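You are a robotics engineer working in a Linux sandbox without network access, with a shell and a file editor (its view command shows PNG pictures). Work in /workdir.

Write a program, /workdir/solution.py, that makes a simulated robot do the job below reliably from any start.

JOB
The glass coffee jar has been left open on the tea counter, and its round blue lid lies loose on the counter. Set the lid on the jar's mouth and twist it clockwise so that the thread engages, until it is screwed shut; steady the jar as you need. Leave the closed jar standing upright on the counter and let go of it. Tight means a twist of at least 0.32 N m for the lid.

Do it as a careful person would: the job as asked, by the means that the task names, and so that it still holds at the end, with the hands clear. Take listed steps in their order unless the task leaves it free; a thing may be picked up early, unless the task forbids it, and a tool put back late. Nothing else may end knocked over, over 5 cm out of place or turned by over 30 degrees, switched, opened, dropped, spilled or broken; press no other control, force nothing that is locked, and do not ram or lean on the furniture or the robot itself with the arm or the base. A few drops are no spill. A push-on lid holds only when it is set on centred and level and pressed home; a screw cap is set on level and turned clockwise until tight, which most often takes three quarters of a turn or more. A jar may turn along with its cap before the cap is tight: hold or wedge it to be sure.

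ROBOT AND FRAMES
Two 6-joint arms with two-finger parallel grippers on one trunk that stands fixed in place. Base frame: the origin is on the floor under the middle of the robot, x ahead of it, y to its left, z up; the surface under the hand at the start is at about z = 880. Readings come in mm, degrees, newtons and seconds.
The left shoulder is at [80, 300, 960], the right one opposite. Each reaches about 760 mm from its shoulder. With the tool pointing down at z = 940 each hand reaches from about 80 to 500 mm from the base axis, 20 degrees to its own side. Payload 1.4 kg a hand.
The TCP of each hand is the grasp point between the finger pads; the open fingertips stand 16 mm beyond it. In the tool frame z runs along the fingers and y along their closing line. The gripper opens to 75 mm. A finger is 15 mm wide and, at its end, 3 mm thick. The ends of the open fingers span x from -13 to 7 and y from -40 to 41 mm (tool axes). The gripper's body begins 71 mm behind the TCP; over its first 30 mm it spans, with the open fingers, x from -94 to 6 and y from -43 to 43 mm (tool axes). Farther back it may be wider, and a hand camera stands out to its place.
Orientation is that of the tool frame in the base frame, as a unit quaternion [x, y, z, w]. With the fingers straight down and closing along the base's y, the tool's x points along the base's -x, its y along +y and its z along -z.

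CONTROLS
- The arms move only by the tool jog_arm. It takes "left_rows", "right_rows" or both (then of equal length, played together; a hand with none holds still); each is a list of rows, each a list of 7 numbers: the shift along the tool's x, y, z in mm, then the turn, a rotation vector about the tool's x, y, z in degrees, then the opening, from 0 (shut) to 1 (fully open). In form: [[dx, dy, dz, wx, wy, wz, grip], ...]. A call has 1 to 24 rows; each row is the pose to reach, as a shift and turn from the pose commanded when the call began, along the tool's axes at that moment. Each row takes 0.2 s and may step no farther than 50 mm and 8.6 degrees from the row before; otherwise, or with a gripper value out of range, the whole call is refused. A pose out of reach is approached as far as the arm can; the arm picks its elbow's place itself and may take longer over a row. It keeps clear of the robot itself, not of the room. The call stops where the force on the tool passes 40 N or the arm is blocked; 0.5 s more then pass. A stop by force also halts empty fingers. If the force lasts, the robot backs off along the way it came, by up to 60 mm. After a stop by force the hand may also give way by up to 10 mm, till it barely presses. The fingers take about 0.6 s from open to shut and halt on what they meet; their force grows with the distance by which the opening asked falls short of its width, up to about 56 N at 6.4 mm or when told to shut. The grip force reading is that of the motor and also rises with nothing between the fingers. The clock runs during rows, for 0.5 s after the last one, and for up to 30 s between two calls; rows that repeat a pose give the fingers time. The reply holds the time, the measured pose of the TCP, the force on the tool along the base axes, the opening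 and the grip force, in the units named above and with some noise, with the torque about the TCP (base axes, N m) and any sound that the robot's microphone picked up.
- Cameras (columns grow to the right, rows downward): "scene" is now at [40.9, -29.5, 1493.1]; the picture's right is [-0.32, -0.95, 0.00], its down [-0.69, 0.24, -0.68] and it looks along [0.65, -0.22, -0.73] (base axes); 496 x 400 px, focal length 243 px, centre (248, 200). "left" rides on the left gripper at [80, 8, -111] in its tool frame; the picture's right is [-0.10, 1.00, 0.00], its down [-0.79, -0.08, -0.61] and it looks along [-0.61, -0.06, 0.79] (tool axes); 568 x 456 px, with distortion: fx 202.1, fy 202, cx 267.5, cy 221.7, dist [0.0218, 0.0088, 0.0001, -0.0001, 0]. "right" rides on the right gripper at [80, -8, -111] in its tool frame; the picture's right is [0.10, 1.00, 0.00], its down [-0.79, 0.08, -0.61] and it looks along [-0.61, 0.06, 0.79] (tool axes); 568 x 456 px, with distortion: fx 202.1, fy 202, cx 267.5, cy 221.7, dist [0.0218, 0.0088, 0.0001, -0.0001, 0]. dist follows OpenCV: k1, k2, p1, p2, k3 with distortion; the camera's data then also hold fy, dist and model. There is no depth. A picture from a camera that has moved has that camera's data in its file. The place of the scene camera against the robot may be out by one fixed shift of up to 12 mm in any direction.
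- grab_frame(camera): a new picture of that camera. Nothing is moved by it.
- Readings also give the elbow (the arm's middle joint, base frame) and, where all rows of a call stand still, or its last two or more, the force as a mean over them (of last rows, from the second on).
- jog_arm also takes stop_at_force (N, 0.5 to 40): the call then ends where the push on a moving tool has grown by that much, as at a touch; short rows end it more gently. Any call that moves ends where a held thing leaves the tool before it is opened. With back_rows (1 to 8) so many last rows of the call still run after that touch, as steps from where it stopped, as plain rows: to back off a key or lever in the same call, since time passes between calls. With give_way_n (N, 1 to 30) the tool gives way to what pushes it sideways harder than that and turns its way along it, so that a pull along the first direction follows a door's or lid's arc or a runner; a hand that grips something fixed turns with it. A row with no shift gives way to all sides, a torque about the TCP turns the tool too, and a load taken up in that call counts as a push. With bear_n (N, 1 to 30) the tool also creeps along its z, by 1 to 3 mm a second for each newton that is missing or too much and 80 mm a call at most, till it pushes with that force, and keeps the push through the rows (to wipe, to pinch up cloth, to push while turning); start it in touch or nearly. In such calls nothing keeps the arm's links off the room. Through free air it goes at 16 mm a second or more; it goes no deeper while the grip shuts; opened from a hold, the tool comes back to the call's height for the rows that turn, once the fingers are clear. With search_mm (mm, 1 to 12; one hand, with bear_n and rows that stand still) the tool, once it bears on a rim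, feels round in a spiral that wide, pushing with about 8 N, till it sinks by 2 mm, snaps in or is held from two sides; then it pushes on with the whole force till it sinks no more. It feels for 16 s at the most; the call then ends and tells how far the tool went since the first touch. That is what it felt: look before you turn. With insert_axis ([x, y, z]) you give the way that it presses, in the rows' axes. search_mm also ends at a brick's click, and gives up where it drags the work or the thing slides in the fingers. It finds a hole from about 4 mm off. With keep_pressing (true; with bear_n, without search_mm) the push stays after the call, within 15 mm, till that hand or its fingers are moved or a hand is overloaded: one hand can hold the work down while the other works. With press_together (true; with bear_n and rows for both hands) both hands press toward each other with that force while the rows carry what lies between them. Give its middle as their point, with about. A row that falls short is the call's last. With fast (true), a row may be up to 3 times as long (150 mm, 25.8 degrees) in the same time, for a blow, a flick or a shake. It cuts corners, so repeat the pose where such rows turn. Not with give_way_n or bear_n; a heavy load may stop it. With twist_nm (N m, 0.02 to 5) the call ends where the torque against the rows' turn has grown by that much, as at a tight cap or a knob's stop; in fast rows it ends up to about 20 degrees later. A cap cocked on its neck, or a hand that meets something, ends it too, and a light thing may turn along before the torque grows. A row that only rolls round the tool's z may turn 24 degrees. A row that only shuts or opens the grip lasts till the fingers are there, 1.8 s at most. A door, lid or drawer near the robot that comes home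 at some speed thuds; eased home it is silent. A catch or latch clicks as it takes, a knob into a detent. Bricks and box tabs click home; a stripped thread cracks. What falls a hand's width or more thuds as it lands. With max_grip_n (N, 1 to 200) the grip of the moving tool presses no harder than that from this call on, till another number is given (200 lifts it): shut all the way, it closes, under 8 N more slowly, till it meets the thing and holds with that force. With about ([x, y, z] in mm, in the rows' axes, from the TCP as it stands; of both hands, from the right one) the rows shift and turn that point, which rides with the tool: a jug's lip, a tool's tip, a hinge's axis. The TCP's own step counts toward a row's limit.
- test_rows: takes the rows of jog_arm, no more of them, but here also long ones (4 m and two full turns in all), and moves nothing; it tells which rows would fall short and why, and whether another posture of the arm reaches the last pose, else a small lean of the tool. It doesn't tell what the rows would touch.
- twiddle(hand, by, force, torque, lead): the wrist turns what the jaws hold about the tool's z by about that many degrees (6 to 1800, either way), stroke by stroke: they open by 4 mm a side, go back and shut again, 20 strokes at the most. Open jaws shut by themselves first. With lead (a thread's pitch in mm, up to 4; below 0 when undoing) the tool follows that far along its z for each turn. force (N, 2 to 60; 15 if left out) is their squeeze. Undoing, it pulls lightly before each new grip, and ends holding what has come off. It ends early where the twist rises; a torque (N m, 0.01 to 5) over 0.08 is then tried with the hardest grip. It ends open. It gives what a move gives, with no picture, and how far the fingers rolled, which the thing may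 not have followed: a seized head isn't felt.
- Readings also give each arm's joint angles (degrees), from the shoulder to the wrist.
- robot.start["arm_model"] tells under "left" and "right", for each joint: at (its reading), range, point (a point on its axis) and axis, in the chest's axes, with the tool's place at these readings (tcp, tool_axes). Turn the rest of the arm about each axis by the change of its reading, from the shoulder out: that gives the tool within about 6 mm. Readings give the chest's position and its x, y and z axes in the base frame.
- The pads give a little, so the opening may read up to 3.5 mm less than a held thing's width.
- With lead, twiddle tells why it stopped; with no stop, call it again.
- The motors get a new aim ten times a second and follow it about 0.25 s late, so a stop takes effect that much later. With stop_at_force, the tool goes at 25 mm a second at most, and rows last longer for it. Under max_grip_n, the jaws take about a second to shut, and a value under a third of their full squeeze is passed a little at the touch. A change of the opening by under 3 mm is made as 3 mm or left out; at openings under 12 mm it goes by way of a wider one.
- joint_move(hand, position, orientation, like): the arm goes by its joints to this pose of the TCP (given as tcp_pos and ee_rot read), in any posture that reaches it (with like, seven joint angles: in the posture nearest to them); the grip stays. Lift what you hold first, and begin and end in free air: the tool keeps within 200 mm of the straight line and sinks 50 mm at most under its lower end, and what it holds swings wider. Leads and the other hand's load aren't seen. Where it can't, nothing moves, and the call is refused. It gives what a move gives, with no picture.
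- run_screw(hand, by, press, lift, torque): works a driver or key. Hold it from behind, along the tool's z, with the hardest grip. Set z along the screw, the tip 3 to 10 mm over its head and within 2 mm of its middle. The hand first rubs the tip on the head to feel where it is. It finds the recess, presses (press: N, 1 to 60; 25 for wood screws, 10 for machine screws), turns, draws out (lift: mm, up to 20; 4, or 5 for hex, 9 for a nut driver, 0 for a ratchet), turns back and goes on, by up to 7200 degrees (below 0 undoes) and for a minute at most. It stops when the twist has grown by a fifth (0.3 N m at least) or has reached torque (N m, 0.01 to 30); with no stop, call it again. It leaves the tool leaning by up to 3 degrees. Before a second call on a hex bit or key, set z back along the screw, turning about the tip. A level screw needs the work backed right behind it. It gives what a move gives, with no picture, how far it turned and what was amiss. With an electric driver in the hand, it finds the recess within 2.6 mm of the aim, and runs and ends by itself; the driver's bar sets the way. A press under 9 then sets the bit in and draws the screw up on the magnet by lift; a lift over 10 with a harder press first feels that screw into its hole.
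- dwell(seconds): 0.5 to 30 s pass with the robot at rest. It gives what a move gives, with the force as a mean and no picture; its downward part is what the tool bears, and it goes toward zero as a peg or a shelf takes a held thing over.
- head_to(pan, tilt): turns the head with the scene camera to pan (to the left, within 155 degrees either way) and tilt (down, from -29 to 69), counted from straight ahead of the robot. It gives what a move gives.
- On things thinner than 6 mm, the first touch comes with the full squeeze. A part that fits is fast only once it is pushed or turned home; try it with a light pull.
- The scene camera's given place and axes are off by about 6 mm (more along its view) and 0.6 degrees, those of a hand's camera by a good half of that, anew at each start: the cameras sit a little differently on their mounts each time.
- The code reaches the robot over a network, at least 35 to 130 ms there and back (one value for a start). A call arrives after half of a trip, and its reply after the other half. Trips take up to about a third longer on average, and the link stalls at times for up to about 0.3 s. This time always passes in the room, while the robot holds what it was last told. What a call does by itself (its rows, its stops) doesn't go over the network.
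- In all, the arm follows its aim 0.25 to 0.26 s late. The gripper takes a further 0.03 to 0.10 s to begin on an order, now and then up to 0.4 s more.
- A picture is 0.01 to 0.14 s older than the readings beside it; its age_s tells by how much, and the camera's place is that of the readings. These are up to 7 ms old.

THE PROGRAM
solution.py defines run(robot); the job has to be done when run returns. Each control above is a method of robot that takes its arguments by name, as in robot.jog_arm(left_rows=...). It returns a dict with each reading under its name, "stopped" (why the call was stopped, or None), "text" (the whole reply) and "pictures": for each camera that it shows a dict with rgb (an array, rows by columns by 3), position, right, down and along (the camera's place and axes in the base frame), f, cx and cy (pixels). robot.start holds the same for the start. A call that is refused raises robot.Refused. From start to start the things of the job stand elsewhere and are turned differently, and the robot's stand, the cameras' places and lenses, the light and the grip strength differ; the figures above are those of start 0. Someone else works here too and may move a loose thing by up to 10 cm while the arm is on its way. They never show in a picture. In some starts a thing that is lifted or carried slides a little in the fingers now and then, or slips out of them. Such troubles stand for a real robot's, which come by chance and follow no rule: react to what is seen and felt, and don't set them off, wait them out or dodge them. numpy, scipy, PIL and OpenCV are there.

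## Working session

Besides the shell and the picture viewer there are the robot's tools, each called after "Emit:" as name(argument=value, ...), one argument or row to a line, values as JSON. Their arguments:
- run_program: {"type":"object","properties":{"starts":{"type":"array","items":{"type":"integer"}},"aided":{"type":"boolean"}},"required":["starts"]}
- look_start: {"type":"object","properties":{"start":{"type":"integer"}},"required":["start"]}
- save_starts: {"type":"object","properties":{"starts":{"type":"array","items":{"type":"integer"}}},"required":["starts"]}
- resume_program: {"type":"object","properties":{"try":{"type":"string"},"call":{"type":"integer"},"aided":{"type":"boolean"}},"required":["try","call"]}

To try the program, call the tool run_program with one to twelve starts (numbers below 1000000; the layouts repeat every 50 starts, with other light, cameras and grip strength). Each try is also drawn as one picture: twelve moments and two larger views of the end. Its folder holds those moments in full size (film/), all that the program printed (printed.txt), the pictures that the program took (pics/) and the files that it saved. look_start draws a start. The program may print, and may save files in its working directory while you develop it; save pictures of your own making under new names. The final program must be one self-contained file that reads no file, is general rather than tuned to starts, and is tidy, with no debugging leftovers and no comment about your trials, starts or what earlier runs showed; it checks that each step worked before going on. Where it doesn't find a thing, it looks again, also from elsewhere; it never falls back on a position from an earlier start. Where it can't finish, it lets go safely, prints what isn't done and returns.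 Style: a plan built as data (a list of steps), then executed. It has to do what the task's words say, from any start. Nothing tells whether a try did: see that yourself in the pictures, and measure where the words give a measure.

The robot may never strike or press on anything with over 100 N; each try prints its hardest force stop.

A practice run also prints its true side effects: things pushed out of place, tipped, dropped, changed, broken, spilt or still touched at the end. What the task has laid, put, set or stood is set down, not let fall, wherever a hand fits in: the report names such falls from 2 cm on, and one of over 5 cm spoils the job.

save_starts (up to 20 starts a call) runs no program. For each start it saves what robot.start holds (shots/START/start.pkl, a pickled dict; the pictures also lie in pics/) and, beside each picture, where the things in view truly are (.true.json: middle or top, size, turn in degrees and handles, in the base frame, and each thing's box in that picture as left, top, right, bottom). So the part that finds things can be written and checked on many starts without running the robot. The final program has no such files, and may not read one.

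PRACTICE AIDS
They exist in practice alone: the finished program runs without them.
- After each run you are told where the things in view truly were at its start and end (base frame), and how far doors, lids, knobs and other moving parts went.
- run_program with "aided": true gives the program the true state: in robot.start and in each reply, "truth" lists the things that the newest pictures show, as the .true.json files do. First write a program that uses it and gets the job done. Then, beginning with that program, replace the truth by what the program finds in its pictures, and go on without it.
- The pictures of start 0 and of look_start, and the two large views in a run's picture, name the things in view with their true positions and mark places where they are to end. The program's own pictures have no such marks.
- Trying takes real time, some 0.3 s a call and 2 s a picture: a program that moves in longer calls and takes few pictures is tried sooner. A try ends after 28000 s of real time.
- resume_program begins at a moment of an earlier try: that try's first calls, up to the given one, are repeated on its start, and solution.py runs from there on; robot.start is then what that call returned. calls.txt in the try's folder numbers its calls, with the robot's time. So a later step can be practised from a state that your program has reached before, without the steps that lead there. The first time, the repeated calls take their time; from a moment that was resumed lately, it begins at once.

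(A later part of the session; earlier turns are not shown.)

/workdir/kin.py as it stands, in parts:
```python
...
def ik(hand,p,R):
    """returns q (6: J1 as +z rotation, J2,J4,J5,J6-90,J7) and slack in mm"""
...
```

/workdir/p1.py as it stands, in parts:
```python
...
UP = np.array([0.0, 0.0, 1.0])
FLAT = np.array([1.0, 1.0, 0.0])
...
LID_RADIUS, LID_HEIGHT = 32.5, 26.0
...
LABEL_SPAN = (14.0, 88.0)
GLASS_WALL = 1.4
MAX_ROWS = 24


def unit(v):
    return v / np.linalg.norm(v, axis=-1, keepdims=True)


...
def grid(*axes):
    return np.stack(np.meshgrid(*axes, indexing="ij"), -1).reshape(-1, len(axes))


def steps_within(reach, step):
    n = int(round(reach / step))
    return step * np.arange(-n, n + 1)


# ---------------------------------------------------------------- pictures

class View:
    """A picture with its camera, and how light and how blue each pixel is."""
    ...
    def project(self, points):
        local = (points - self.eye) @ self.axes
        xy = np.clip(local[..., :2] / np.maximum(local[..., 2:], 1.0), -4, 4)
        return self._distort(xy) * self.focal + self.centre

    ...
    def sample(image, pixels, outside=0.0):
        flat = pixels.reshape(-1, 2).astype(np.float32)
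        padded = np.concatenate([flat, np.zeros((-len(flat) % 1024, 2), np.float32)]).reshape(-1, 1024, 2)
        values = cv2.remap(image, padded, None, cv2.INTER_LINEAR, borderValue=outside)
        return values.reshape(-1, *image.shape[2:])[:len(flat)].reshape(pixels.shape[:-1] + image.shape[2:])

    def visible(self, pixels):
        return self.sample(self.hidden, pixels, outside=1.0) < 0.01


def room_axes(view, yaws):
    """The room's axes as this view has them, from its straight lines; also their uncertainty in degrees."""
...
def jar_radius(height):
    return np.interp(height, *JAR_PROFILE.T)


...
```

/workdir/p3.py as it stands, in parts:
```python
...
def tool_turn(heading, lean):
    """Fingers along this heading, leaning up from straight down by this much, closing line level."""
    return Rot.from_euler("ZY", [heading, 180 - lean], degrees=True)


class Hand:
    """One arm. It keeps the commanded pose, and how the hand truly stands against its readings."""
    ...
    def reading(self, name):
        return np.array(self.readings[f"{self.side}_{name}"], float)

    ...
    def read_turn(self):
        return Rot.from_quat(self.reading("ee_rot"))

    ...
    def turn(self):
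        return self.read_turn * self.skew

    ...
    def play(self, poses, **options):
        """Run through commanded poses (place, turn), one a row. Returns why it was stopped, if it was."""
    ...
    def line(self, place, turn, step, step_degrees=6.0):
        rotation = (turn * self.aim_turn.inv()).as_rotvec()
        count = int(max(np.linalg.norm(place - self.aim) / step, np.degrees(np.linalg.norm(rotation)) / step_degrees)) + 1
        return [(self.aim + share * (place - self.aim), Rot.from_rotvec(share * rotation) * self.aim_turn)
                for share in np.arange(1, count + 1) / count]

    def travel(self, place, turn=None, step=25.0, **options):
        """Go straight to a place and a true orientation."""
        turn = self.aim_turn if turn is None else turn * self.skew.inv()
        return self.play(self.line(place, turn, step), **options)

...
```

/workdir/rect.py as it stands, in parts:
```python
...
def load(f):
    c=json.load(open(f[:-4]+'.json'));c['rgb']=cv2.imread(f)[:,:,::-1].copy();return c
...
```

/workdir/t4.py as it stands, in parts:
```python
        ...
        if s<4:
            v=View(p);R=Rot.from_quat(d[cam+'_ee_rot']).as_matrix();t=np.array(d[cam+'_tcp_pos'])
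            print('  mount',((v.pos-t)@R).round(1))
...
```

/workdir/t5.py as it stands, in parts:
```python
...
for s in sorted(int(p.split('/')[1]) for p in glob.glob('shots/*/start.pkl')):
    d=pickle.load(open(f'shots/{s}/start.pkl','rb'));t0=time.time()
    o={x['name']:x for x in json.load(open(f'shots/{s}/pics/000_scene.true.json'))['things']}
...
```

Emit:
run_program(
  starts=[3,13,16,33],
  aided=true,
)

```text
start 3: the program ran to its end; ended at 49 s after 50 calls; force stops 0; side effects: none; picture: runs/005_start3/film.png
truly, at the start (base frame, mm): coffee jar middle [553.0, -98.0, 961.0], turned 47.0 degrees; lid middle [594.0, 19.0, 893.0], turned -4.0 degrees; tea counter drawer 1 middle [677.0, -167.0, 710.0], slid to 0.0 (shut 0.0, open 391.0); kettle switch middle [759.0, 491.0, 918.0], turned to 0.0 degrees (shut 0.0, open 14.0)
truly, at the end (base frame, mm): coffee jar middle [553.0, -98.0, 961.0], turned 47.0 degrees; lid middle [594.0, 19.0, 893.0], turned -4.0 degrees; tea counter drawer 1 middle [677.0, -167.0, 710.0], slid to 0.0 (shut 0.0, open 391.0); mug middle [868.0, -225.0, 927.0], turned -39.0 degrees; mug middle [878.0, -85.0, 927.0], turned -7.0 degrees; mug middle [887.0, 55.0, 927.0], turned -91.0 degrees; tea counter drawer 2 middle [677.0, -167.0, 524.0], slid to -0.0 (shut 0.0, open 391.0)
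truly, parts that move: tea counter drawer 1 slides from 0 (shut) to 391 (open) mm: 0 at the start, 0 to 0 on the way, 0 at the end; kettle switch turns from 0 (shut) to 14 (open) degrees: 0 at the start, 0 to 0 on the way, 0 at the end; microwave door turns from 0 (shut) to 100 (open) degrees: 0 at the start, 0 to 0 on the way, 0 at the end; tea counter drawer 2 slides from 0 (shut) to 391 (open) mm: -0 at the start, -0 to -0 on the way, -0 at the end
-3.9249095102885687 503.0 [612.3  10.9 880. ] [ 568.7 -108.3  880. ]
R [-3.8 -3.  -2. ]
L [0.7 1.7 8.7]
0 [ 0.3 -0.2  0.1  0.2  1.4  2.9  0.2 -0.7  0.2 -0.6 -1.1 -1.2] [ 2.2  0.9 -0.7]
1 [ 1.4  0.5  0.6  0.5  0.   0.5 -0.3 -0.5 -0.4 -0.6 -0.2 -0.6] [-1.4  1.8 -6.7]
2 [ 0.2 -0.1  0.4 -0.3  1.8 -0.1 -0.1 -0.1  0.   0.   0.3  0.1] [-0.6  1.4 -4.6]

start 13: the program ran to its end; ended at 46 s after 50 calls; force stops 0; side effects: none; picture: runs/005_start13/film.png
truly, at the start (base frame, mm): coffee jar middle [541.0, -28.0, 961.0], turned 104.0 degrees; lid middle [550.0, 109.0, 893.0], turned 3.0 degrees; microwave door middle [459.0, -641.0, 1021.0], turned to 0.0 degrees (shut 0.0, open 100.0); tea counter drawer 1 middle [655.0, -65.0, 710.0], slid to 0.0 (shut 0.0, open 391.0); kettle switch middle [657.0, 599.0, 918.0], turned to 0.0 degrees (shut 0.0, open 14.0)
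truly, at the end (base frame, mm): coffee jar middle [541.0, -28.0, 961.0], turned 104.0 degrees; lid middle [550.0, 109.0, 893.0], turned 3.0 degrees; tea counter drawer 1 middle [655.0, -65.0, 710.0], slid to 0.0 (shut 0.0, open 391.0); mug middle [887.0, -52.0, 927.0], turned -32.0 degrees; mug middle [880.0, 88.0, 927.0], turned 0.0 degrees
truly, parts that move: microwave door turns from 0 (shut) to 100 (open) degrees: 0 at the start, 0 to 0 on the way, 0 at the end; tea counter drawer 1 slides from 0 (shut) to 391 (open) mm: 0 at the start, 0 to 0 on the way, 0 at the end; kettle switch turns from 0 (shut) to 14 (open) degrees: 0 at the start, 0 to 0 on the way, 0 at the end
3.3803041697189364 456.0 [556.1 118.2 880. ] [547.2 -20.6 880. ]
R [-3.  -4.5 -2.5]
L [1.5 1.4 6. ]
0 [-0.3  0.  -0.1  0.1  1.5  1.1  0.  -0.3  0.1 -0.2 -0.6 -0.2] [ 2.6 -0.2  0.9]
1 [ 1.2  1.   0.5  0.1  1.   0.6 -0.2 -0.2 -0.3 -0.3 -0.3  0. ] [-1.3  2.9 -4.4]
2 [ 0.   0.1  0.4  0.   1.   0.5  0.   0.   0.  -0.1  0.   0.4] [-0.6  1.8 -2.1]

start 16: the program ran to its end; ended at 50 s after 50 calls; force stops 0; side effects: none; picture: runs/005_start16/film.png
truly, at the start (base frame, mm): coffee jar middle [504.0, -66.0, 961.0], turned -161.0 degrees; lid middle [576.0, 55.0, 893.0], turned 0.0 degrees; tea counter drawer 1 middle [673.0, -125.0, 710.0], slid to 0.0 (shut 0.0, open 391.0); kettle switch middle [706.0, 538.0, 918.0], turned to 0.0 degrees (shut 0.0, open 14.0); microwave door middle [449.0, -690.0, 1021.0], turned to 0.0 degrees (shut 0.0, open 100.0)
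truly, at the end (base frame, mm): coffee jar middle [504.0, -66.0, 961.0], turned -161.0 degrees; lid middle [576.0, 55.0, 893.0], turned 0.0 degrees; tea counter drawer 1 middle [673.0, -125.0, 710.0], slid to 0.0 (shut 0.0, open 391.0); mug middle [866.0, -40.0, 927.0], turned -34.0 degrees
truly, parts that move: tea counter drawer 1 slides from 0 (shut) to 391 (open) mm: 0 at the start, 0 to 0 on the way, 0 at the end; kettle switch turns from 0 (shut) to 14 (open) degrees: 0 at the start, 0 to 0 on the way, 0 at the end; microwave door turns from 0 (shut) to 100 (open) degrees: 0 at the start, 0 to 0 on the way, 0 at the end
0.0661533524511703 479.0 [583.9  53.7 880. ] [509.1 -67.4 880. ]
R [-2.3 -2.5 -2.6]
L [2.1 1.2 8. ]
0 [-0.1  0.2  0.  -0.2  0.2  0.7  0.  -0.2 -0.4  0.  -0.5 -0.1] [1.7 1.2 0.8]
1 [ 0.3  0.5  0.9  0.8  0.6  0.1  0.1  0.1 -0.8 -0.2 -1.3  0.1] [-1.7  2.4 -4.4]
2 [ 0.1  0.3  1.   0.  -0.2  0.7  0.1 -0.1  0.   0.   0.1  0.2] [-0.7  1.6 -2.2]

start 33: the program ran to its end; ended at 47 s after 50 calls; force stops 0; side effects: none; picture: runs/005_start33/film.png
truly, at the start (base frame, mm): coffee jar middle [585.0, -254.0, 961.0], turned -124.0 degrees; lid middle [639.0, 25.0, 893.0], turned -7.0 degrees; tea counter drawer 1 middle [712.0, -165.0, 710.0], slid to 0.0 (shut 0.0, open 391.0); microwave door middle [420.0, -699.0, 1021.0], turned to 0.0 degrees (shut 0.0, open 100.0)
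truly, at the end (base frame, mm): coffee jar middle [585.0, -254.0, 961.0], turned -124.0 degrees; tea counter drawer 1 middle [712.0, -165.0, 710.0], slid to 0.0 (shut 0.0, open 391.0); lid middle [639.0, 25.0, 893.0], turned -7.0 degrees; mug middle [901.0, -222.0, 927.0], turned -41.0 degrees; kitchen sponge middle [892.0, -388.0, 900.0]; mug middle [918.0, -83.0, 927.0], turned -10.0 degrees; microwave door middle [420.0, -699.0, 1021.0], turned to 0.0 degrees (shut 0.0, open 100.0)
truly, parts that move: tea counter drawer 1 slides from 0 (shut) to 391 (open) mm: 0 at the start, 0 to 0 on the way, 0 at the end; microwave door turns from 0 (shut) to 100 (open) degrees: 0 at the start, 0 to 0 on the way, 0 at the end
-6.0772593704176225 536.0 [647.6  29.7 880. ] [ 592.8 -252.2  880. ]
R [-3.4 -2.  -1.7]
L [-0.5  0.   8.8]
0 [ 0.2  0.   0.6  3.1  0.5  1.7 -0.1 -0.5 -0.5 -1.7 -1.4  0. ] [ 1.4 -0.3 -1.1]
1 [ 1.4  1.1  0.2  0.   2.   0.8 -0.4 -0.1  0.  -1.2 -0.2 -0.6] [-3.   2.7 -7.7]
2 [ 2.3  2.4  0.2  1.1 -0.3 -0.1  0.6  0.   0.2  0.   0.   0.2] [ 0.4  0.9 -1.1]
```

```bash
cd /workdir; ls
python3 - <<'E'
import pickle,cv2,numpy as np
rows=[]
for s in (3,13,16,33):
    L=pickle.load(open(f'runs/005_start{s}/log.pkl','rb'))['log']
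    rows.append(np.hstack([L[i]['pic']['rgb'][::-1,::-1][110:420,60:520] for i in (0,2,3)]))
cv2.imwrite('my/m.png',np.vstack(rows)[:,:,::-1])
E
```

```text
kin.py
lst.py
mont.py
my
p1.py
p3.py
pics
rect.py
runs
shots
solution.py
start0
t1.py
t2.py
t3.py
t4.py
t5.py
vis.py
x1.py
```

View /workdir/my/m.png

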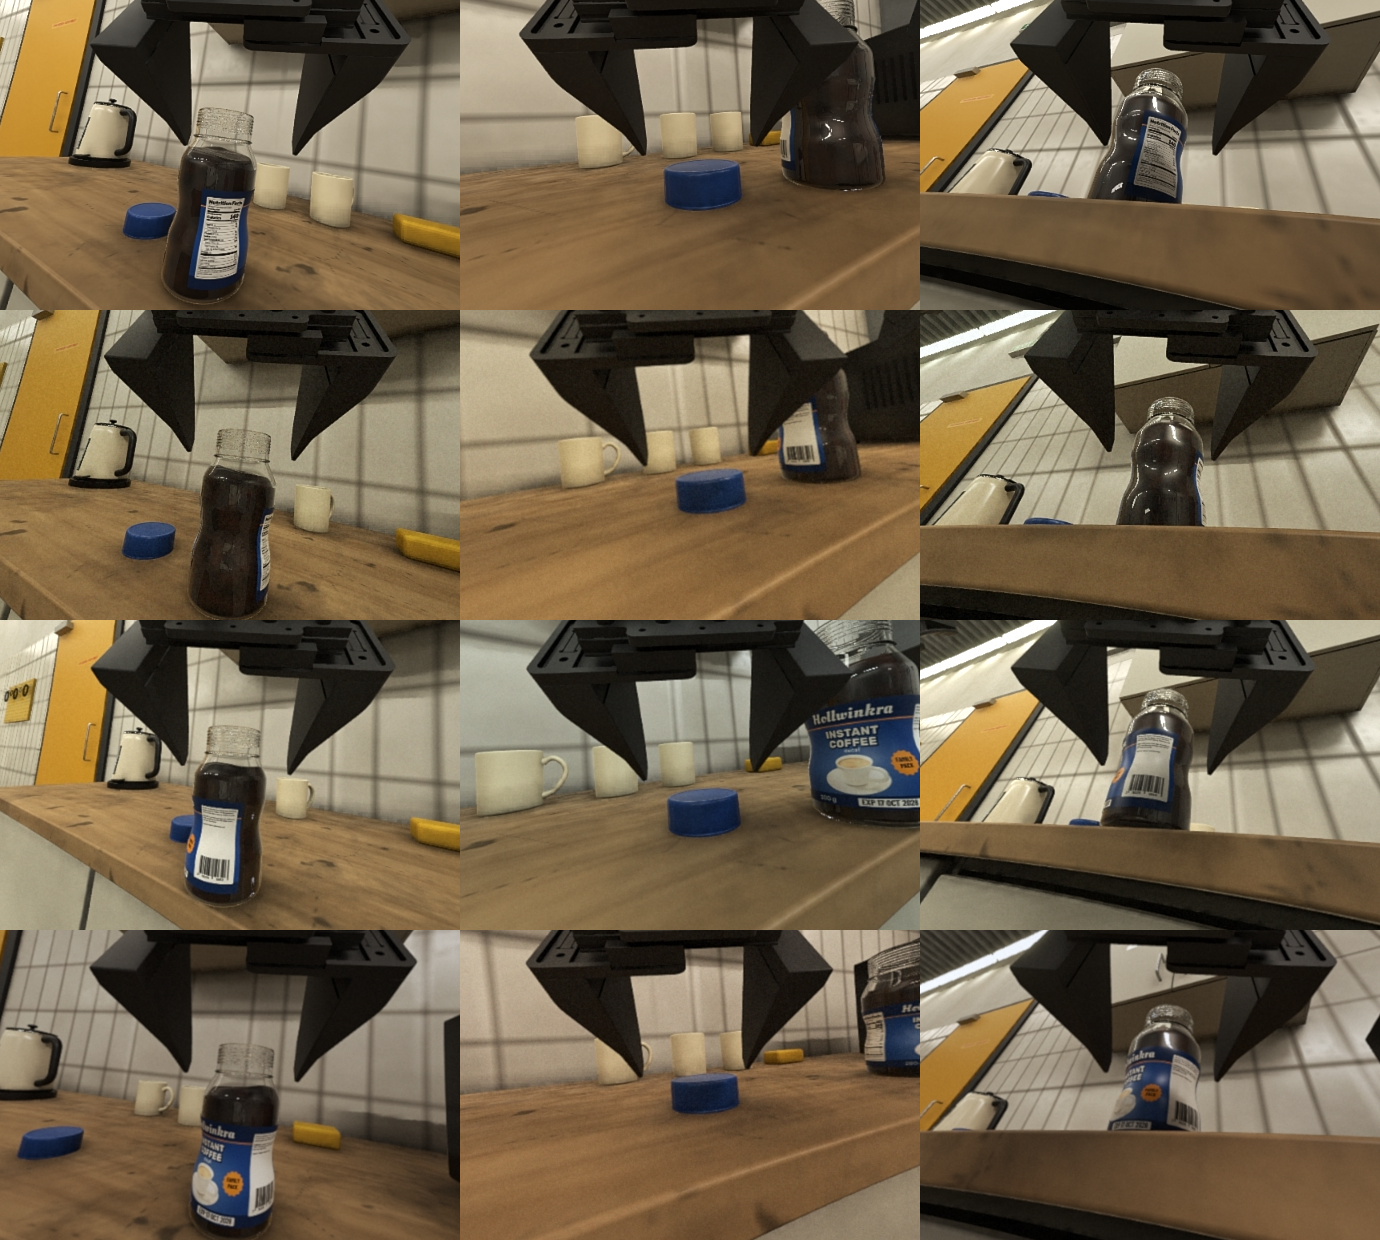

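```bash
cd /workdir; cat > p2.py <<'E'


# ---------------------------------------------------------------- outlines, seen from a hand

DARK, BLUE, ANY = range(3)


def round_outline(eye, foot, axis, sides, arcs):
    """Outline points of a round thing, with outward steps and the kind of edge that each should show.

    sides: rows of (height, radius, slope of the radius, kind); arcs: (height, radius, outward along the axis, kind).
    """
    eye_height = (eye - foot) @ axis
    toward = eye - foot - eye_height * axis
    distance = np.linalg.norm(toward)
    toward, across = toward / distance, np.cross(axis, toward) / distance
    points, outward, kinds = [], [], []
    height, radius, slope, kind = sides.T
    cosine = np.clip((radius + slope * (eye_height - height)) / distance, -0.9, 0.9)
    for side in (-1, 1):
        radial = np.outer(cosine, toward) + np.outer(side * np.sqrt(1 - cosine ** 2), across)
        points.append(foot + radius[:, None] * radial + np.outer(height, axis))
        outward.append(unit(radial - np.outer(slope, axis)))
        kinds.append(kind)
    for height, radius, way, kind in arcs:
        near = (eye_height - height) * way < 0
        angles = np.radians(np.linspace(-58, 58, 15) if near else np.linspace(110, 250, 15))
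        radial = np.outer(np.cos(angles), toward) + np.outer(np.sin(angles), across)
        rim = foot + radius * radial + height * axis
        normal = unit(np.cross(np.cross(axis, radial), rim - eye))
        points.append(rim)
        outward.append(normal * np.sign(way * normal @ axis)[:, None])
        kinds.append(np.full(len(angles), kind))
    return np.vstack(points), np.vstack(outward), np.concatenate(kinds)


def lid_outline(eye, foot, axis=UP):
    sides = np.array([(height, LID_RADIUS, 0, BLUE) for height in np.arange(4.0, 23.0, 2)])
    return round_outline(eye, foot, axis, sides, [(0.0, LID_RADIUS, -1, BLUE), (LID_HEIGHT - 0.3, LID_RADIUS - 0.7, 1, BLUE)])


def jar_outline(eye, foot, axis=UP):
    heights = np.r_[np.arange(8.0, 88.0, 3), np.arange(91.0, 118.0, 1.5)]
    labelled = (heights > LABEL_SPAN[0]) & (heights < LABEL_SPAN[1])
    sides = np.column_stack([heights, jar_radius(heights) - GLASS_WALL * np.where(labelled, 0.5, 1.0),
                             (jar_radius(heights + 2) - jar_radius(heights - 2)) / 4, np.where(labelled, ANY, DARK)])
    return round_outline(eye, foot, axis, sides, [(3.5, 34.0, -1, DARK)])


def finger_outline(eye, tcp, turn, gap):
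    """The edges of both fingers near their tips."""
    points, outward = [], []
    for side in (-1, 1):
        corners = tcp + turn.apply((FINGER_EDGE + [0, gap / 2, 0]) * [1, side, 1])
        for a, b, count in zip(corners, corners[1:], (10, 2, 6, 10)):
            normal = unit(np.cross(b - a, a - eye))
            points.append(a + np.outer((np.arange(count) + 0.5) / count, b - a))
            outward.append(np.tile(normal * np.sign(normal @ (a + b - 2 * corners.mean(0))), (count, 1)))
    points = np.vstack(points)
    return points, np.vstack(outward), np.full(len(points), DARK)


def edge_strength(view, inner, outer, kinds):
    """From 0 to 1: how well each pair of pixels looks like the two sides of its edge."""
    darker = np.log((view.sample(view.light, outer) + 0.04) / (view.sample(view.light, inner) + 0.04)) / 0.7
    bluer = (view.sample(view.blue, inner) - view.sample(view.blue, outer)) / 0.3
    strength = np.where(kinds == DARK, darker, np.where(kinds == BLUE, bluer, np.maximum(darker, bluer)))
    return np.clip(strength, 0, 1) * (view.visible(inner) & view.visible(outer))


def slide_outline(view, outline, place, reach):
    """The place within reach (across, up, toward the eye) at which the outline lies best on edges."""
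    for step, span in ((2.5, np.array(reach)), (0.8, np.full(3, 2.4) * [1, 1, 2])):
        toward = unit(view.eye - place)
        across = unit(np.cross(UP, toward)) if abs(toward[2]) < 0.95 else view.axes[:, 0]
        shifts = grid(*map(steps_within, span, (step, step, 2 * step))) @ [across, np.cross(toward, across), toward]
        points, outward, kinds = outline(place)
        moved, margin = points + shifts[:, None], (1.2 + 0.5 * step) * outward
        strength = edge_strength(view, view.project(moved - margin), view.project(moved + margin), kinds)
        place = place + shifts[strength.mean(1).argmax()]
    return place


def edge_offsets(view, points, outward, kinds, window):
    """For outline points: pixel, normal, how far outward the real edge lies, and its strength."""
    pixels = view.project(points)
    normals = unit(view.project(points + outward) - pixels)
    run = steps_within(window + 1.0, 0.25)
    colours = view.sample(view.colour, pixels[:, None] + run[:, None] * normals[:, None])
    change = colours[:, -4:].mean(1) - colours[:, :4].mean(1)
    change[kinds == DARK], change[kinds == BLUE] = (1, 1, 1), (1, 0, -1)
    profile = np.einsum("ntc,nc->nt", colours, change)
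    rise = np.maximum(profile[:, 6:] - profile[:, :-6], 1e-6) ** 4
    run = run[3:-3]
    rise *= np.abs(run - run[rise.argmax(1)][:, None]) < 1.3
    offsets = rise @ run / rise.sum(1)
    edges = pixels + offsets[:, None] * normals
    strength = edge_strength(view, edges - 2 * normals, edges + 2 * normals, kinds)
    return pixels, normals, offsets, strength * (np.abs(offsets) < window - 0.3)


def fit_outline(view, outline, guess, leeway):
    """Adjust the outline's parameters to the picture's edges.

    Returns them, their uncertainty, and the share of the outline that was found.
    """
    values = np.array(guess, float)
    for window, width in ((3.0, 1.5), (3.0, 1.0), (2.5, 0.7), (2.0, 0.6), (2.0, 0.6)):
        pixels, normals, offsets, strength = edge_offsets(view, *outline(values), window)
        slopes = np.column_stack([((view.project(outline(values + 0.01 * change)[0]) - pixels) * normals).sum(1) / 0.01
                                  for change in np.eye(len(values))])
        slopes[np.abs(slopes).max(1) > 20] = 0
        weight = strength ** 2 / (1 + (offsets / width) ** 2)
        information = slopes.T @ (slopes * weight[:, None]) + np.diag(leeway ** -2.0)
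        values += np.linalg.solve(information, slopes.T @ (weight * offsets) + (guess - values) / leeway ** 2)
    return values, np.sqrt(np.diag(np.linalg.inv(information))), np.mean((strength > 0.4) & (np.abs(offsets) < 1.2))


def find_outline(view, outline, guess, reach):
    place = slide_outline(view, outline, guess, reach)
    return fit_outline(view, outline, place, np.full(3, 10.0))
E
python3 - <<'E'
s=open('/workdir/p1.py').read()
s=s.replace("MAX_ROWS = 24","MAX_ROWS = 24\n# A finger's outline near its tip, in tool axes, with y counted from its pad.\nFINGER_EDGE = np.array([(5.5, 12.0, -8), (5.5, 3.0, 16), (5.5, 0, 16), (-10, 0, 16), (-30, 0, -7)])")
open('/workdir/p1.py','w').write(s)
E
cat p1.py p2.py p3.py > lib.py
cat > t6.py <<'E'
import lib
from lib import *
import pickle
np.set_printoptions(precision=2,suppress=True,linewidth=200)
for cam in('left','right'):
    res=[];offs=[];W=[]
    for s in range(40):
        d=pickle.load(open(f'shots/{s}/start.pkl','rb'));v=View(d['pictures'][cam])
        R=Rot.from_quat(d[cam+'_ee_rot']);t=np.array(d[cam+'_tcp_pos'])
        f=lambda p:finger_outline(v.eye,p,R,75.)
        p,sd,q=find_outline(v,f,t,(12,12,20))
        res.append([*R.inv().apply(p-t),*sd,q])
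        _,_,o,w=edge_offsets(v,*f(p),3.0);offs.append(o);W.append(w)
    res=np.array(res);print(cam,'mean',res.mean(0),'sd',res.std(0),'minq',res[:,-1].min());print(np.median(offs,0).reshape(2,-1).round(1));print(np.abs(res[:,:3]).max(0))
E
python3 t6.py
```

```text
left mean [-0.4   0.27 -7.48  0.37  0.17  0.77  0.58] sd [3.71 1.86 3.45 0.03 0.01 0.06 0.04] minq 0.5
[[-0.9 -1.1 -1.2 -0.8 -0.3  0.2  0.7  1.3  1.8  2.2  3.1 -1.5  2.9  2.9  2.8  2.2  1.3  0.5  0.1  0.1  0.1  0.1 -0.1 -0.2 -0.4 -0.5 -0.7 -0.9]
 [-1.8 -1.9 -1.9 -1.6 -0.9 -0.3  0.4  0.9  1.6  2.1  3.1 -1.2  2.3  2.2  1.9  1.4  0.8  0.2 -0.   0.   0.  -0.  -0.1 -0.3 -0.5 -0.7 -0.9 -1. ]]
[ 6.48  4.16 15.63]
right mean [-0.75  0.07 -7.65  0.38  0.17  0.78  0.59] sd [3.22 2.36 4.14 0.03 0.01 0.06 0.04] minq 0.4642857142857143
[[-1.5 -1.6 -1.6 -1.4 -0.8 -0.2  0.4  1.   1.6  2.2  3.1 -2.3  2.2  2.1  1.9  1.4  0.8  0.3 -0.  -0.  -0.   0.  -0.1 -0.3 -0.5 -0.7 -0.9 -1.1]
 [-0.9 -1.1 -1.1 -0.9 -0.3  0.2  0.7  1.2  1.7  2.2  3.1 -0.   3.   2.9  2.8  2.2  1.3  0.5  0.1  0.1  0.1  0.  -0.1 -0.2 -0.4 -0.5 -0.7 -0.8]]
[ 7.41  5.29 14.71]
```

```bash
cd /workdir; cat > t7.py <<'E'
import lib
from lib import *
import pickle
np.set_printoptions(precision=2,suppress=True,linewidth=200)
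D=[]
for cam in('left','right'):
    for s in range(40):
        d=pickle.load(open(f'shots/{s}/start.pkl','rb'));D.append((View(d['pictures'][cam]),Rot.from_quat(d[cam+'_ee_rot']),np.array(d[cam+'_tcp_pos'])))
def setp(a):
    y0,y1,x1,x3,x4,yi=a
    lib.FINGER_EDGE=np.array([(x1,y0,-8),(x1,y1,16),(x1,yi,16),(x3,yi,16),(x4,yi,-7)])
a=np.array([11,3,6,-6,-24,0.])
P=[None]*len(D)
for it in range(7):
    setp(a);A=[];b=[];T=[];Q=[];offs=[]
    for i,(v,R,t) in enumerate(D):
        f=lambda p:finger_outline(v.eye,p,R,75.)
        p,sd,q=find_outline(v,f,t,(12,12,20)) if it in(0,3) else fit_outline(v,f,P[i],np.full(3,10.));P[i]=p
        T.append(R.inv().apply(p-t));Q.append(q)
        px,n,o,w=edge_offsets(v,*f(p),3.0);offs.append(o)
        J=[]
        for k in range(6):
            setp(a+0.01*np.eye(6)[k]);J.append(((v.project(f(p)[0])-px)*n).sum(1)/0.01)
        setp(a)
        Jt=np.column_stack([((v.project(f(p+0.01*R.apply(e))[0])-px)*n).sum(1)/0.01 for e in np.eye(3)])
        w=w/np.sqrt(1+o**2);J=np.array(J).T*w[:,None];Jt=Jt*w[:,None];o=o*w
        Pj=np.linalg.pinv(Jt);A.append((J-Jt@Pj@J,o-Jt@Pj@o,Pj@J,Pj@o))
    T=np.array(T);m=T.mean(0)
    M=np.vstack([x[0] for x in A]+[30*np.mean([x[2] for x in A],0),3*np.eye(6)]);y=np.concatenate([x[1] for x in A]+[30*(m+np.mean([x[3] for x in A],0)),np.zeros(6)])
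    print(a,'mean',m,'sd',T.std(0),'q',np.mean(Q),np.min(Q))
    a=a+np.linalg.lstsq(M,y,rcond=None)[0]
print(np.median(offs,0).reshape(2,-1).round(1),np.abs(T).max(0))
E
python3 t7.py
```

```text
[ 11.   3.   6.  -6. -24.   0.] mean [-1.26  0.16 -2.19] sd [3.48 2.1  3.73] q 0.746875 0.5892857142857143
[  8.24   3.07   5.01  -6.49 -24.21   0.35] mean [0.07 0.16 0.37] sd [3.45 2.11 3.72] q 0.9560267857142858 0.8214285714285714
[  7.45   3.11   5.53  -6.08 -24.52   0.29] mean [ 0.01  0.15 -0.02] sd [3.44 2.11 3.7 ] q 0.9578125 0.8035714285714286
[  7.36   3.09   5.6   -6.   -24.61   0.3 ] mean [-0.    0.15 -0.02] sd [3.43 2.11 3.7 ] q 0.9571428571428571 0.8035714285714286
[  7.34   3.08   5.61  -5.96 -24.63   0.31] mean [-0.    0.15 -0.01] sd [3.43 2.11 3.7 ] q 0.9571428571428571 0.8035714285714286
[  7.34   3.08   5.62  -5.95 -24.65   0.31] mean [-0.    0.15 -0.01] sd [3.43 2.11 3.7 ] q 0.95625 0.8035714285714286
[  7.34   3.08   5.62  -5.95 -24.65   0.31] mean [-0.    0.15 -0.01] sd [3.43 2.11 3.7 ] q 0.9569196428571427 0.8035714285714286
[[ 0.   0.1  0.   0.   0.   0.  -0.   0.   0.  -0.   0.1 -0.1 -0.   0.1  0.1  0.1  0.1 -0.  -0.1 -0.1  0.   0.   0.1  0.1  0.1  0.1 -0.1 -0.2]
 [-0.  -0.  -0.  -0.  -0.  -0.  -0.  -0.   0.  -0.   0.1 -0.1 -0.1  0.   0.   0.   0.  -0.1 -0.1 -0.1 -0.   0.   0.1  0.1  0.1  0.  -0.1 -0.2]] [6.58 5.36 9.94]
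```

```bash
cd /workdir; python3 - <<'E'
s=open('/workdir/p1.py').read()
import re
s=re.sub(r"FINGER_EDGE = .*","""FINGER_EDGE = np.array([(5.6, 7.3, -8), (5.6, 3.1, 16), (5.6, 0.3, 16), (-6, 0.3, 16), (-24.6, 0.3, -7)])
# A finger's cross-sections from tip to root: (z, lowest x, thickness).
FINGER_SECTIONS = [(16, -6, 3), (-7, -25, 7.5), (-27, -48, 19), (-45, -94, 35), (-60, -94, 35)]
# Boxes round the gripper's body: lowest and highest x, y, z.
BODY_BOXES = [((-94, 8), (-50, 50), (-85, -51)), ((-75, -13), (-31, 31), (-150, -80))]""",s)
open('/workdir/p1.py','w').write(s)
s=open('/workdir/p2.py').read()
s+='''

def hide_gripper(view, tcp, turn, gap, fingers=True):
    """Mark the pixels that the camera's own gripper covers."""
    blocks = [grid(*box) for box in BODY_BOXES]
    for side in (-1, 1) if fingers else ():
        sections = [grid([x, 6], [side * gap / 2, side * (gap / 2 + thick)], [z]) for z, x, thick in FINGER_SECTIONS]
        blocks += [np.vstack(pair) for pair in zip(sections, sections[1:])]
    mask = np.zeros(view.hidden.shape, np.uint8)
    for block in blocks:
        cv2.fillConvexPoly(mask, cv2.convexHull(np.round(view.project(tcp + turn.apply(block))).astype(np.int32)), 1)
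    view.hidden = cv2.dilate(mask, np.ones((5, 5), np.uint8)).astype(np.float32)
'''
open('/workdir/p2.py','w').write(s)
E
cat p1.py p2.py p3.py > lib.py
cat > t8.py <<'E'
import lib
from lib import *
import pickle,time
np.set_printoptions(precision=1,suppress=True,linewidth=220)
def draw(v,f,p,im):
    px,n,o,w=edge_offsets(v,*f(p),2.0)
    for a,b in zip(px,w): cv2.circle(im,tuple(((a+0.5)*2).astype(int)),1,(0,255,0) if b>0.4 else (255,0,0),-1)
rows=[];JO=[];LO=[]
for s in (3,13,16,33):
    D=pickle.load(open(f'runs/005_start{s}/log.pkl','rb'));d=D['start'];err={}
    T={t['name']:np.array(t['centre'])*FLAT+880*UP for t in d['truth'] if 'centre' in t}
    for cam in('left','right'):
        v=View(d['pictures'][cam]);R=Rot.from_quat(d[cam+'_ee_rot']);t=np.array(d[cam+'_tcp_pos'])
        p,_,q=find_outline(v,lambda p:finger_outline(v.eye,p,R,75.),t,(12,12,20));err[cam]=R.inv().apply(t-p)
    ims=[]
    for e in D['log']:
        t0=time.time()
        v=View(e['pic']);R=Rot.from_quat(e['q']);v.eye=v.eye+R.apply(err[e['side']])
        hide_gripper(v,e['tcp'],R,75)
        A,sd=room_axes(v,e['yaw']+steps_within(9,1.5));fix=Rot.from_euler('z',e['yaw'],degrees=True).as_matrix()@A.T
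        v.axes=fix@v.axes;v.eye=e['tcp']+fix@(v.eye-e['tcp'])
        im=cv2.resize(v.rgb,None,fx=2,fy=2);im[cv2.resize(v.hidden,None,fx=2,fy=2)>0.5,0]+=40
        out=''
        fj=lambda p:jar_outline(v.eye,p);fl=lambda p:lid_outline(v.eye,p)
        if e['tag']=='jar':
            j,sj,qj=find_outline(v,fj,T['coffee jar'],(25,20,30));draw(v,fj,j,im);out+=f"jar {j-T['coffee jar']} sd {sj} q {qj:.2f} "
            _,_,o,w=edge_offsets(v,*fj(j),3.0);JO.append(np.where(w>0.4,o*np.linalg.norm(j+80*UP-v.eye)/202,np.nan))
        l,sl,ql=find_outline(v,fl,T['lid'],(25,20,30));draw(v,fl,l,im);out+=f"lid {l-T['lid']} sd {sl} q {ql:.2f}"
        if e['tag']=='lid': _,_,o,w=edge_offsets(v,*fl(l),3.0);LO.append(np.where(w>0.4,o,np.nan))
        print(s,e['side'],'fix',R.inv().apply(Rot.from_matrix(fix).as_rotvec(degrees=True)),'%.2f'%sd,out,'t %.1f'%(time.time()-t0))
        ims.append(im[::-1,::-1][300:850,340:800])
    rows.append(np.hstack([ims[0],ims[2]]) if s!=33 else np.hstack([ims[0],ims[3]]))
cv2.imwrite('my/m.png',np.vstack([np.hstack(rows[:2]),np.hstack(rows[2:])])[:,:,::-1])
J=np.array(JO);n=(J.shape[1]-15)//2
print(np.r_[np.arange(8.0, 88.0, 3), np.arange(91.0, 118.0, 1.5)]);print(np.nanmean(np.vstack([J[:,:n],J[:,n:2*n]]),0));print(np.nanmean(J[:,2*n:],0));print(np.nanmean(LO,0))
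E
python3 t8.py 2>&1 | grep -v Warn
```

```text
3 right fix [ 1.7  2.5 -2.8] 0.11 jar [-8.   0.  12.9] sd [1.2 0.5 1. ] q 0.60 lid [3.3 9.5 6.9] sd [2.  2.1 1.1] q 0.86 t 0.3
3 left fix [ 0.4 -1.7 -0.3] 0.12 lid [ 5.6 -0.9 -7. ] sd [0.7 0.5 0.4] q 1.00 t 0.1
3 left fix [ 0.5 -1.6 -0.3] 0.11 lid [ 5.8 -0.9 -6.6] sd [0.7 0.4 0.3] q 1.00 t 0.1
3 right fix [ 1.4  2.5 -2.9] 0.08 jar [-4.8 -1.2 16.2] sd [1.  0.4 1.6] q 0.48 lid [-1.9  3.8 14.8] sd [7.8 7.5 2. ] q 0.16 t 0.3
13 right fix [ 2.2  0.4 -0.8] 0.11 jar [ 14.1  12.4 -10.1] sd [1.1 0.6 0.8] q 0.70 lid [ 6.   8.  -0.9] sd [1.5 1.9 1. ] q 1.00 t 0.3
13 left fix [-0.6 -3.1  2.4] 0.16 lid [  6.5   0.5 -11.4] sd [1.1 0.6 0.5] q 1.00 t 0.1
13 left fix [-0.6 -3.   2.6] 0.15 lid [  6.5   1.6 -11.5] sd [1.  0.5 0.3] q 1.00 t 0.1
13 right fix [ 1.5  0.3 -0.5] 0.09 jar [ 6.2  3.9 10.8] sd [0.8 0.4 1.3] q 0.56 lid [17.2 20.7  6.8] sd [6.6 7.7 1.9] q 0.22 t 0.3
16 right fix [-1.   3.4 -0.5] 0.10 jar [-7.3  4.6 17. ] sd [0.8 0.6 0.7] q 0.66 lid [ 9.1 17.5 10.6] sd [4.6 5.2 2.1] q 0.56 t 0.3
16 left fix [ 0.2 -3.7  0.2] 0.13 lid [  7.4  -0.9 -12.9] sd [0.9 0.5 0.5] q 1.00 t 0.1
16 left fix [ 0.1 -3.6  0.3] 0.15 lid [  7.1  -0.3 -12.8] sd [0.8 0.5 0.3] q 1.00 t 0.1
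16 right fix [-1.4  3.2 -2.4] 0.08 jar [-12.4   0.6  15.2] sd [1.1 0.5 1.6] q 0.45 lid [ 5.5 15.1 21.9] sd [6.8 7.  2. ] q 0.22 t 0.3
33 right fix [-1.6  1.7 -2.1] 0.11 jar [-10.3   2.5  11.4] sd [0.9 0.2 0.7] q 0.79 lid [ 1.7 12.1  3.6] sd [1.6 2.  0.8] q 1.00 t 0.2
33 left fix [-0.9  0.4 -0.3] 0.12 lid [ 5.1 -1.7 -0.7] sd [1.  0.6 0.4] q 1.00 t 0.1
33 left fix [-0.8  0.3 -0.2] 0.11 lid [ 4.9 -1.9 -0.9] sd [1.  0.6 0.3] q 1.00 t 0.1
33 right fix [-1.6  1.5 -1.2] 0.07 jar [ 3.5  5.3 21.4] sd [1.4 0.6 2.7] q 0.37 lid [-37.4 -11.7  19.2] sd [5.4 8.6 6.7] q 0.20 t 0.3
[  8.   11.   14.   17.   20.   23.   26.   29.   32.   35.   38.   41.   44.   47.   50.   53.   56.   59.   62.   65.   68.   71.   74.   77.   80.   83.   86.   91.   92.5  94.   95.5  97.   98.5 100.  101.5 103.
 104.5 106.  107.5 109.  110.5 112.  113.5 115.  116.5]
[ 0.9  0.1 -0.5 -0.1 -0.6 -0.9 -0.2 -0.3 -0.2  0.   0.1  0.2  0.   0.  -0.1 -0.  -0.4 -0.3 -0.3 -0.4 -0.5 -0.2 -0.2  0.1 -0.1  0.2  0.1  0.4  0.4  0.4  0.5  0.4  0.5  0.6  0.4  0.4  0.4 -0.  -0.1  0.3  0.4  0.7  0.7
  0.1 -0.1]
[ 1.3  0.8  0.4  0.1 -0.3 -0.3 -0.2 -0.2  0.5  1.   1.2  1.4  0.7  0.6  1.1]
[-0.  -0.  -0.   0.  -0.1 -0.3 -0.2 -0.3 -0.2 -0.2  0.1 -0.  -0.1 -0.1 -0.1 -0.2 -0.2 -0.2 -0.3 -0.3  0.2  0.2  0.1  0.2 -0.   0.   0.1  0.   0.   0.2  0.1  0.3  0.2  0.2  0.2 -0.1  0.   0.   0.2  0.2  0.1  0.2  0.2
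  0.2  0.3  0.2  0.1  0.2  0.1 -0. ]
```

View /workdir/my/m.png

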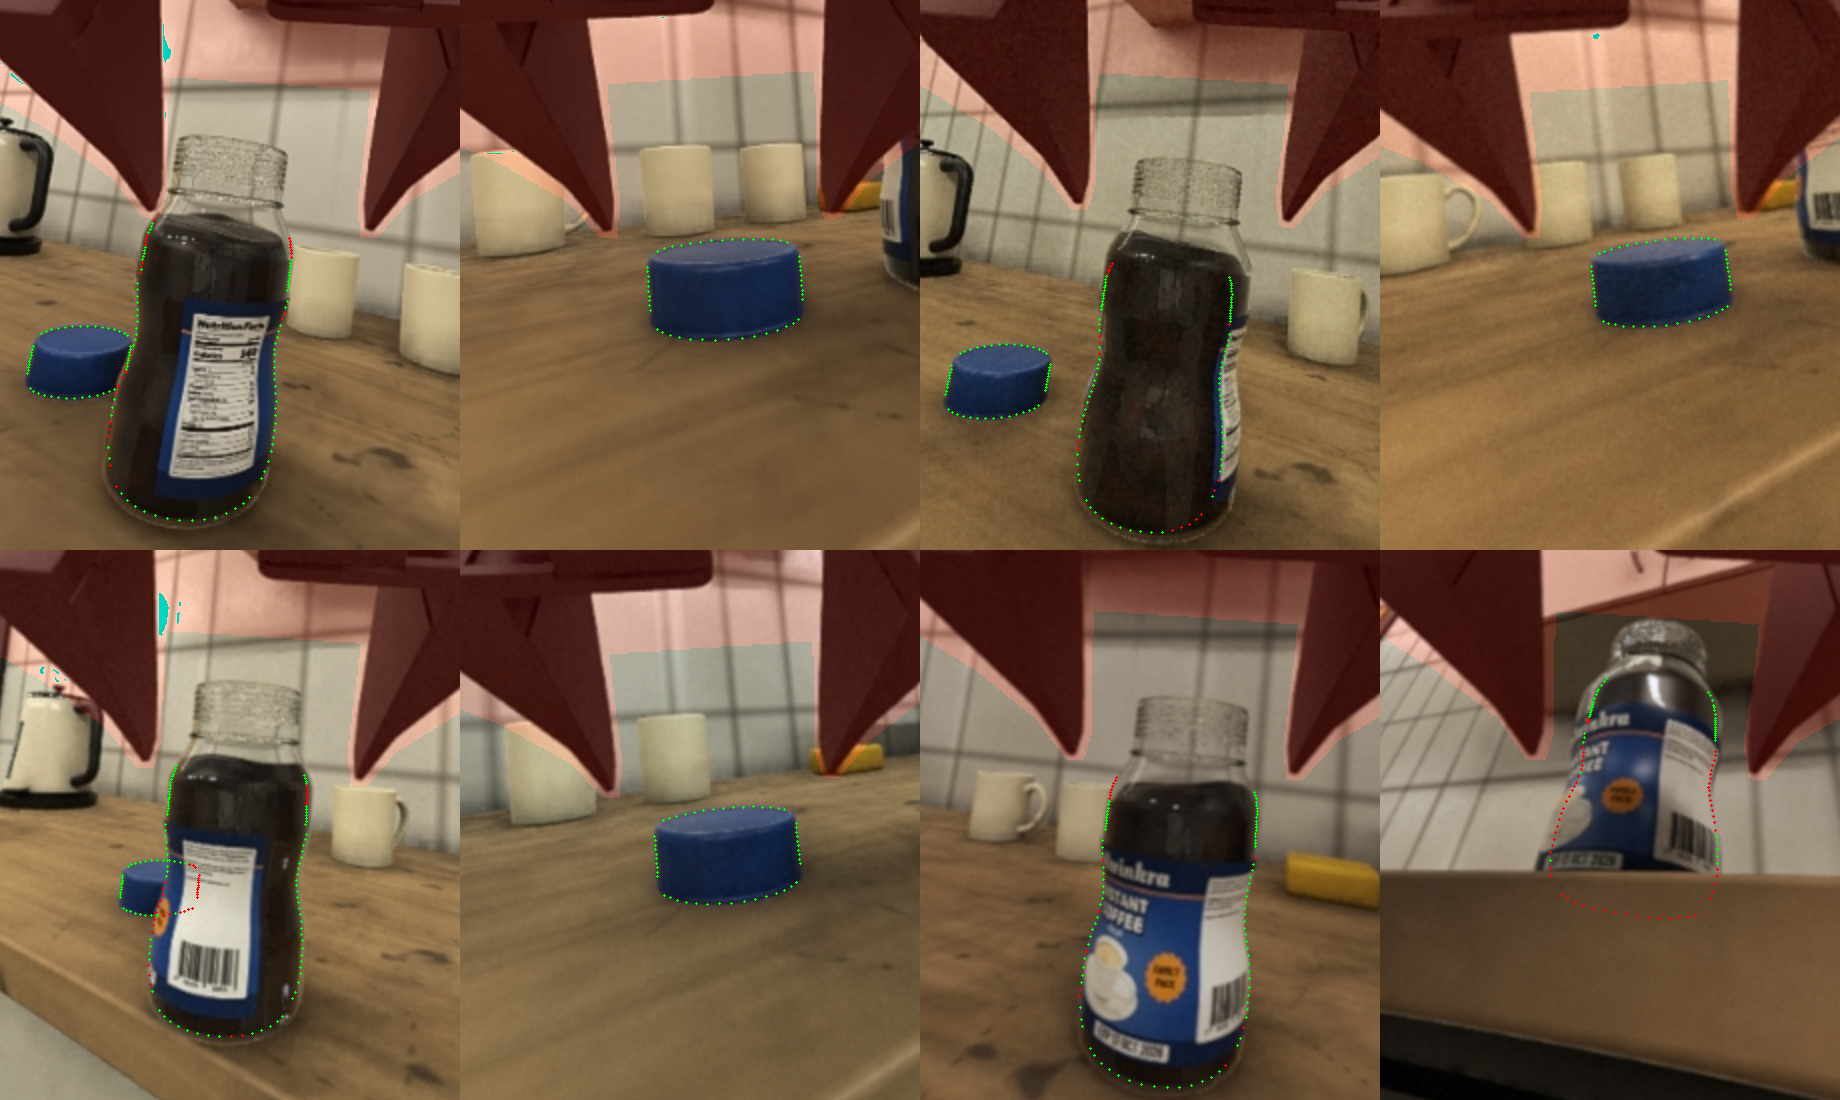

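```bash
cd /workdir; cat > x2.py <<'E'

def run(robot):
    import pickle
    rd=dict(robot.start);L=Hand(robot,'left',rd);R=Hand(robot,'right',rd)
    log=[];rng=np.random.default_rng(0)
    for h,s in((L,1),(R,-1)): h.travel(np.array([330,320*s,1040.]),tool_turn(0,40))
    for h,c,t in((L,np.array([540,100,1100.]),tool_turn(-25,52)),(R,np.array([500,-330,1120.]),tool_turn(10,85))):
        h.travel(c,t)
        for i in range(45):
            k=rng.choice([3,8,15])
            p=h.aim+0.3*(c-h.aim)+rng.normal(0,k,3)
            h.play(h.line(p,Rot.from_rotvec(rng.normal(0,k*0.15,3),degrees=True)*t,8.0))
            e=dict(side=h.side,aim=h.aim,aq=h.aim_turn.as_quat(),p=h.place,q=h.read_turn.as_quat(),j=h.reading('joint angles'),F=h.reading('force'),M=h.reading('moment'))
            if i%5==0:
                rd.update(robot.dwell(seconds=2));e.update(p2=h.place,F2=h.reading('force'),M2=h.reading('moment'))
            log.append(e)
        h.travel(np.array([330,320 if h is L else -320,1100.]),tool_turn(0,40))
    pickle.dump(dict(log=log,start=robot.start),open('log.pkl','wb'))
E
cat p1.py p2.py p3.py x2.py > solution.py
```

```text
(no output)
```

Emit:
run_program(
  starts=[3,13],
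)

```text
start 3: the program ran to its end; ended at 159 s after 114 calls; force stops 0; side effects: none; picture: runs/006_start3/film.png
truly, at the start (base frame, mm): coffee jar middle [553.0, -98.0, 961.0], turned 47.0 degrees; lid middle [594.0, 19.0, 893.0], turned -4.0 degrees; tea counter drawer 1 middle [677.0, -167.0, 710.0], slid to 0.0 (shut 0.0, open 391.0); kettle switch middle [759.0, 491.0, 918.0], turned to 0.0 degrees (shut 0.0, open 14.0)
truly, at the end (base frame, mm): coffee jar middle [553.0, -98.0, 961.0], turned 47.0 degrees; microwave door middle [413.0, -714.0, 1021.0], turned to 0.0 degrees (shut 0.0, open 100.0); lid middle [594.0, 19.0, 893.0], turned -4.0 degrees
truly, parts that move: tea counter drawer 1 slides from 0 (shut) to 391 (open) mm: 0 at the start, 0 to 0 on the way, 0 at the end; kettle switch turns from 0 (shut) to 14 (open) degrees: 0 at the start, 0 to 0 on the way, 0 at the end; microwave door turns from 0 (shut) to 100 (open) degrees: 0 at the start, 0 to 0 on the way, 0 at the end

start 13: the program ran to its end; ended at 154 s after 114 calls; force stops 0; side effects: none; picture: runs/006_start13/film.png
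truly, at the start (base frame, mm): coffee jar middle [541.0, -28.0, 961.0], turned 104.0 degrees; lid middle [550.0, 109.0, 893.0], turned 3.0 degrees; microwave door middle [459.0, -641.0, 1021.0], turned to 0.0 degrees (shut 0.0, open 100.0); tea counter drawer 1 middle [655.0, -65.0, 710.0], slid to 0.0 (shut 0.0, open 391.0); kettle switch middle [657.0, 599.0, 918.0], turned to 0.0 degrees (shut 0.0, open 14.0)
truly, at the end (base frame, mm): coffee jar middle [541.0, -28.0, 961.0], turned 104.0 degrees; microwave door middle [459.0, -641.0, 1021.0], turned to 0.0 degrees (shut 0.0, open 100.0); lid middle [550.0, 109.0, 893.0], turned 3.0 degrees
truly, parts that move: microwave door turns from 0 (shut) to 100 (open) degrees: 0 at the start, 0 to 0 on the way, 0 at the end; tea counter drawer 1 slides from 0 (shut) to 391 (open) mm: 0 at the start, 0 to 0 on the way, 0 at the end; kettle switch turns from 0 (shut) to 14 (open) degrees: 0 at the start, 0 to 0 on the way, 0 at the end
```

```bash
cd /workdir; cat > t9.py <<'E'
from kin import *
import matplotlib; matplotlib.use('Agg'); import matplotlib.pyplot as plt
np.set_printoptions(precision=2,suppress=True,linewidth=200)
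fig,ax=plt.subplots(4,6,figsize=(16,9))
r=0
for s in (3,13):
    L=pickle.load(open(f'runs/006_start{s}/log.pkl','rb'))['log']
    for side in('left','right'):
        E=[e for e in L if e['side']==side]
        qc=np.array([ik(side,e['aim'],Rot.from_quat(e['aq']).as_matrix())[0] for e in E])
        qm=np.array([ik(side,e['p'],Rot.from_quat(e['q']).as_matrix())[0] for e in E])
        for j in range(6):
            ax[r,j].plot(qc[1:,j]-qm[:-1,j],qc[1:,j]-qm[1:,j],'.');ax[r,j].grid();ax[r,j].set_xlim(-4,4)
        print(s,side,'creep',np.abs([e['p2']-e['p'] for e in E if 'p2' in e]).max(0),'F sd',np.std([e['F'] for e in E],0),'M sd',np.std([e['M'] for e in E],0), 'M2 sd',np.std([e['M2'] for e in E if 'M2' in e],0))
        r+=1
plt.tight_layout();plt.savefig('my/m.png',dpi=80)
E
python3 t9.py
```

```text
Traceback (most recent call last):
  File "/workdir/t9.py", line 2, in <module>
    import matplotlib; matplotlib.use('Agg'); import matplotlib.pyplot as plt
    ^^^^^^^^^^^^^^^^^
ModuleNotFoundError: No module named 'matplotlib'
```

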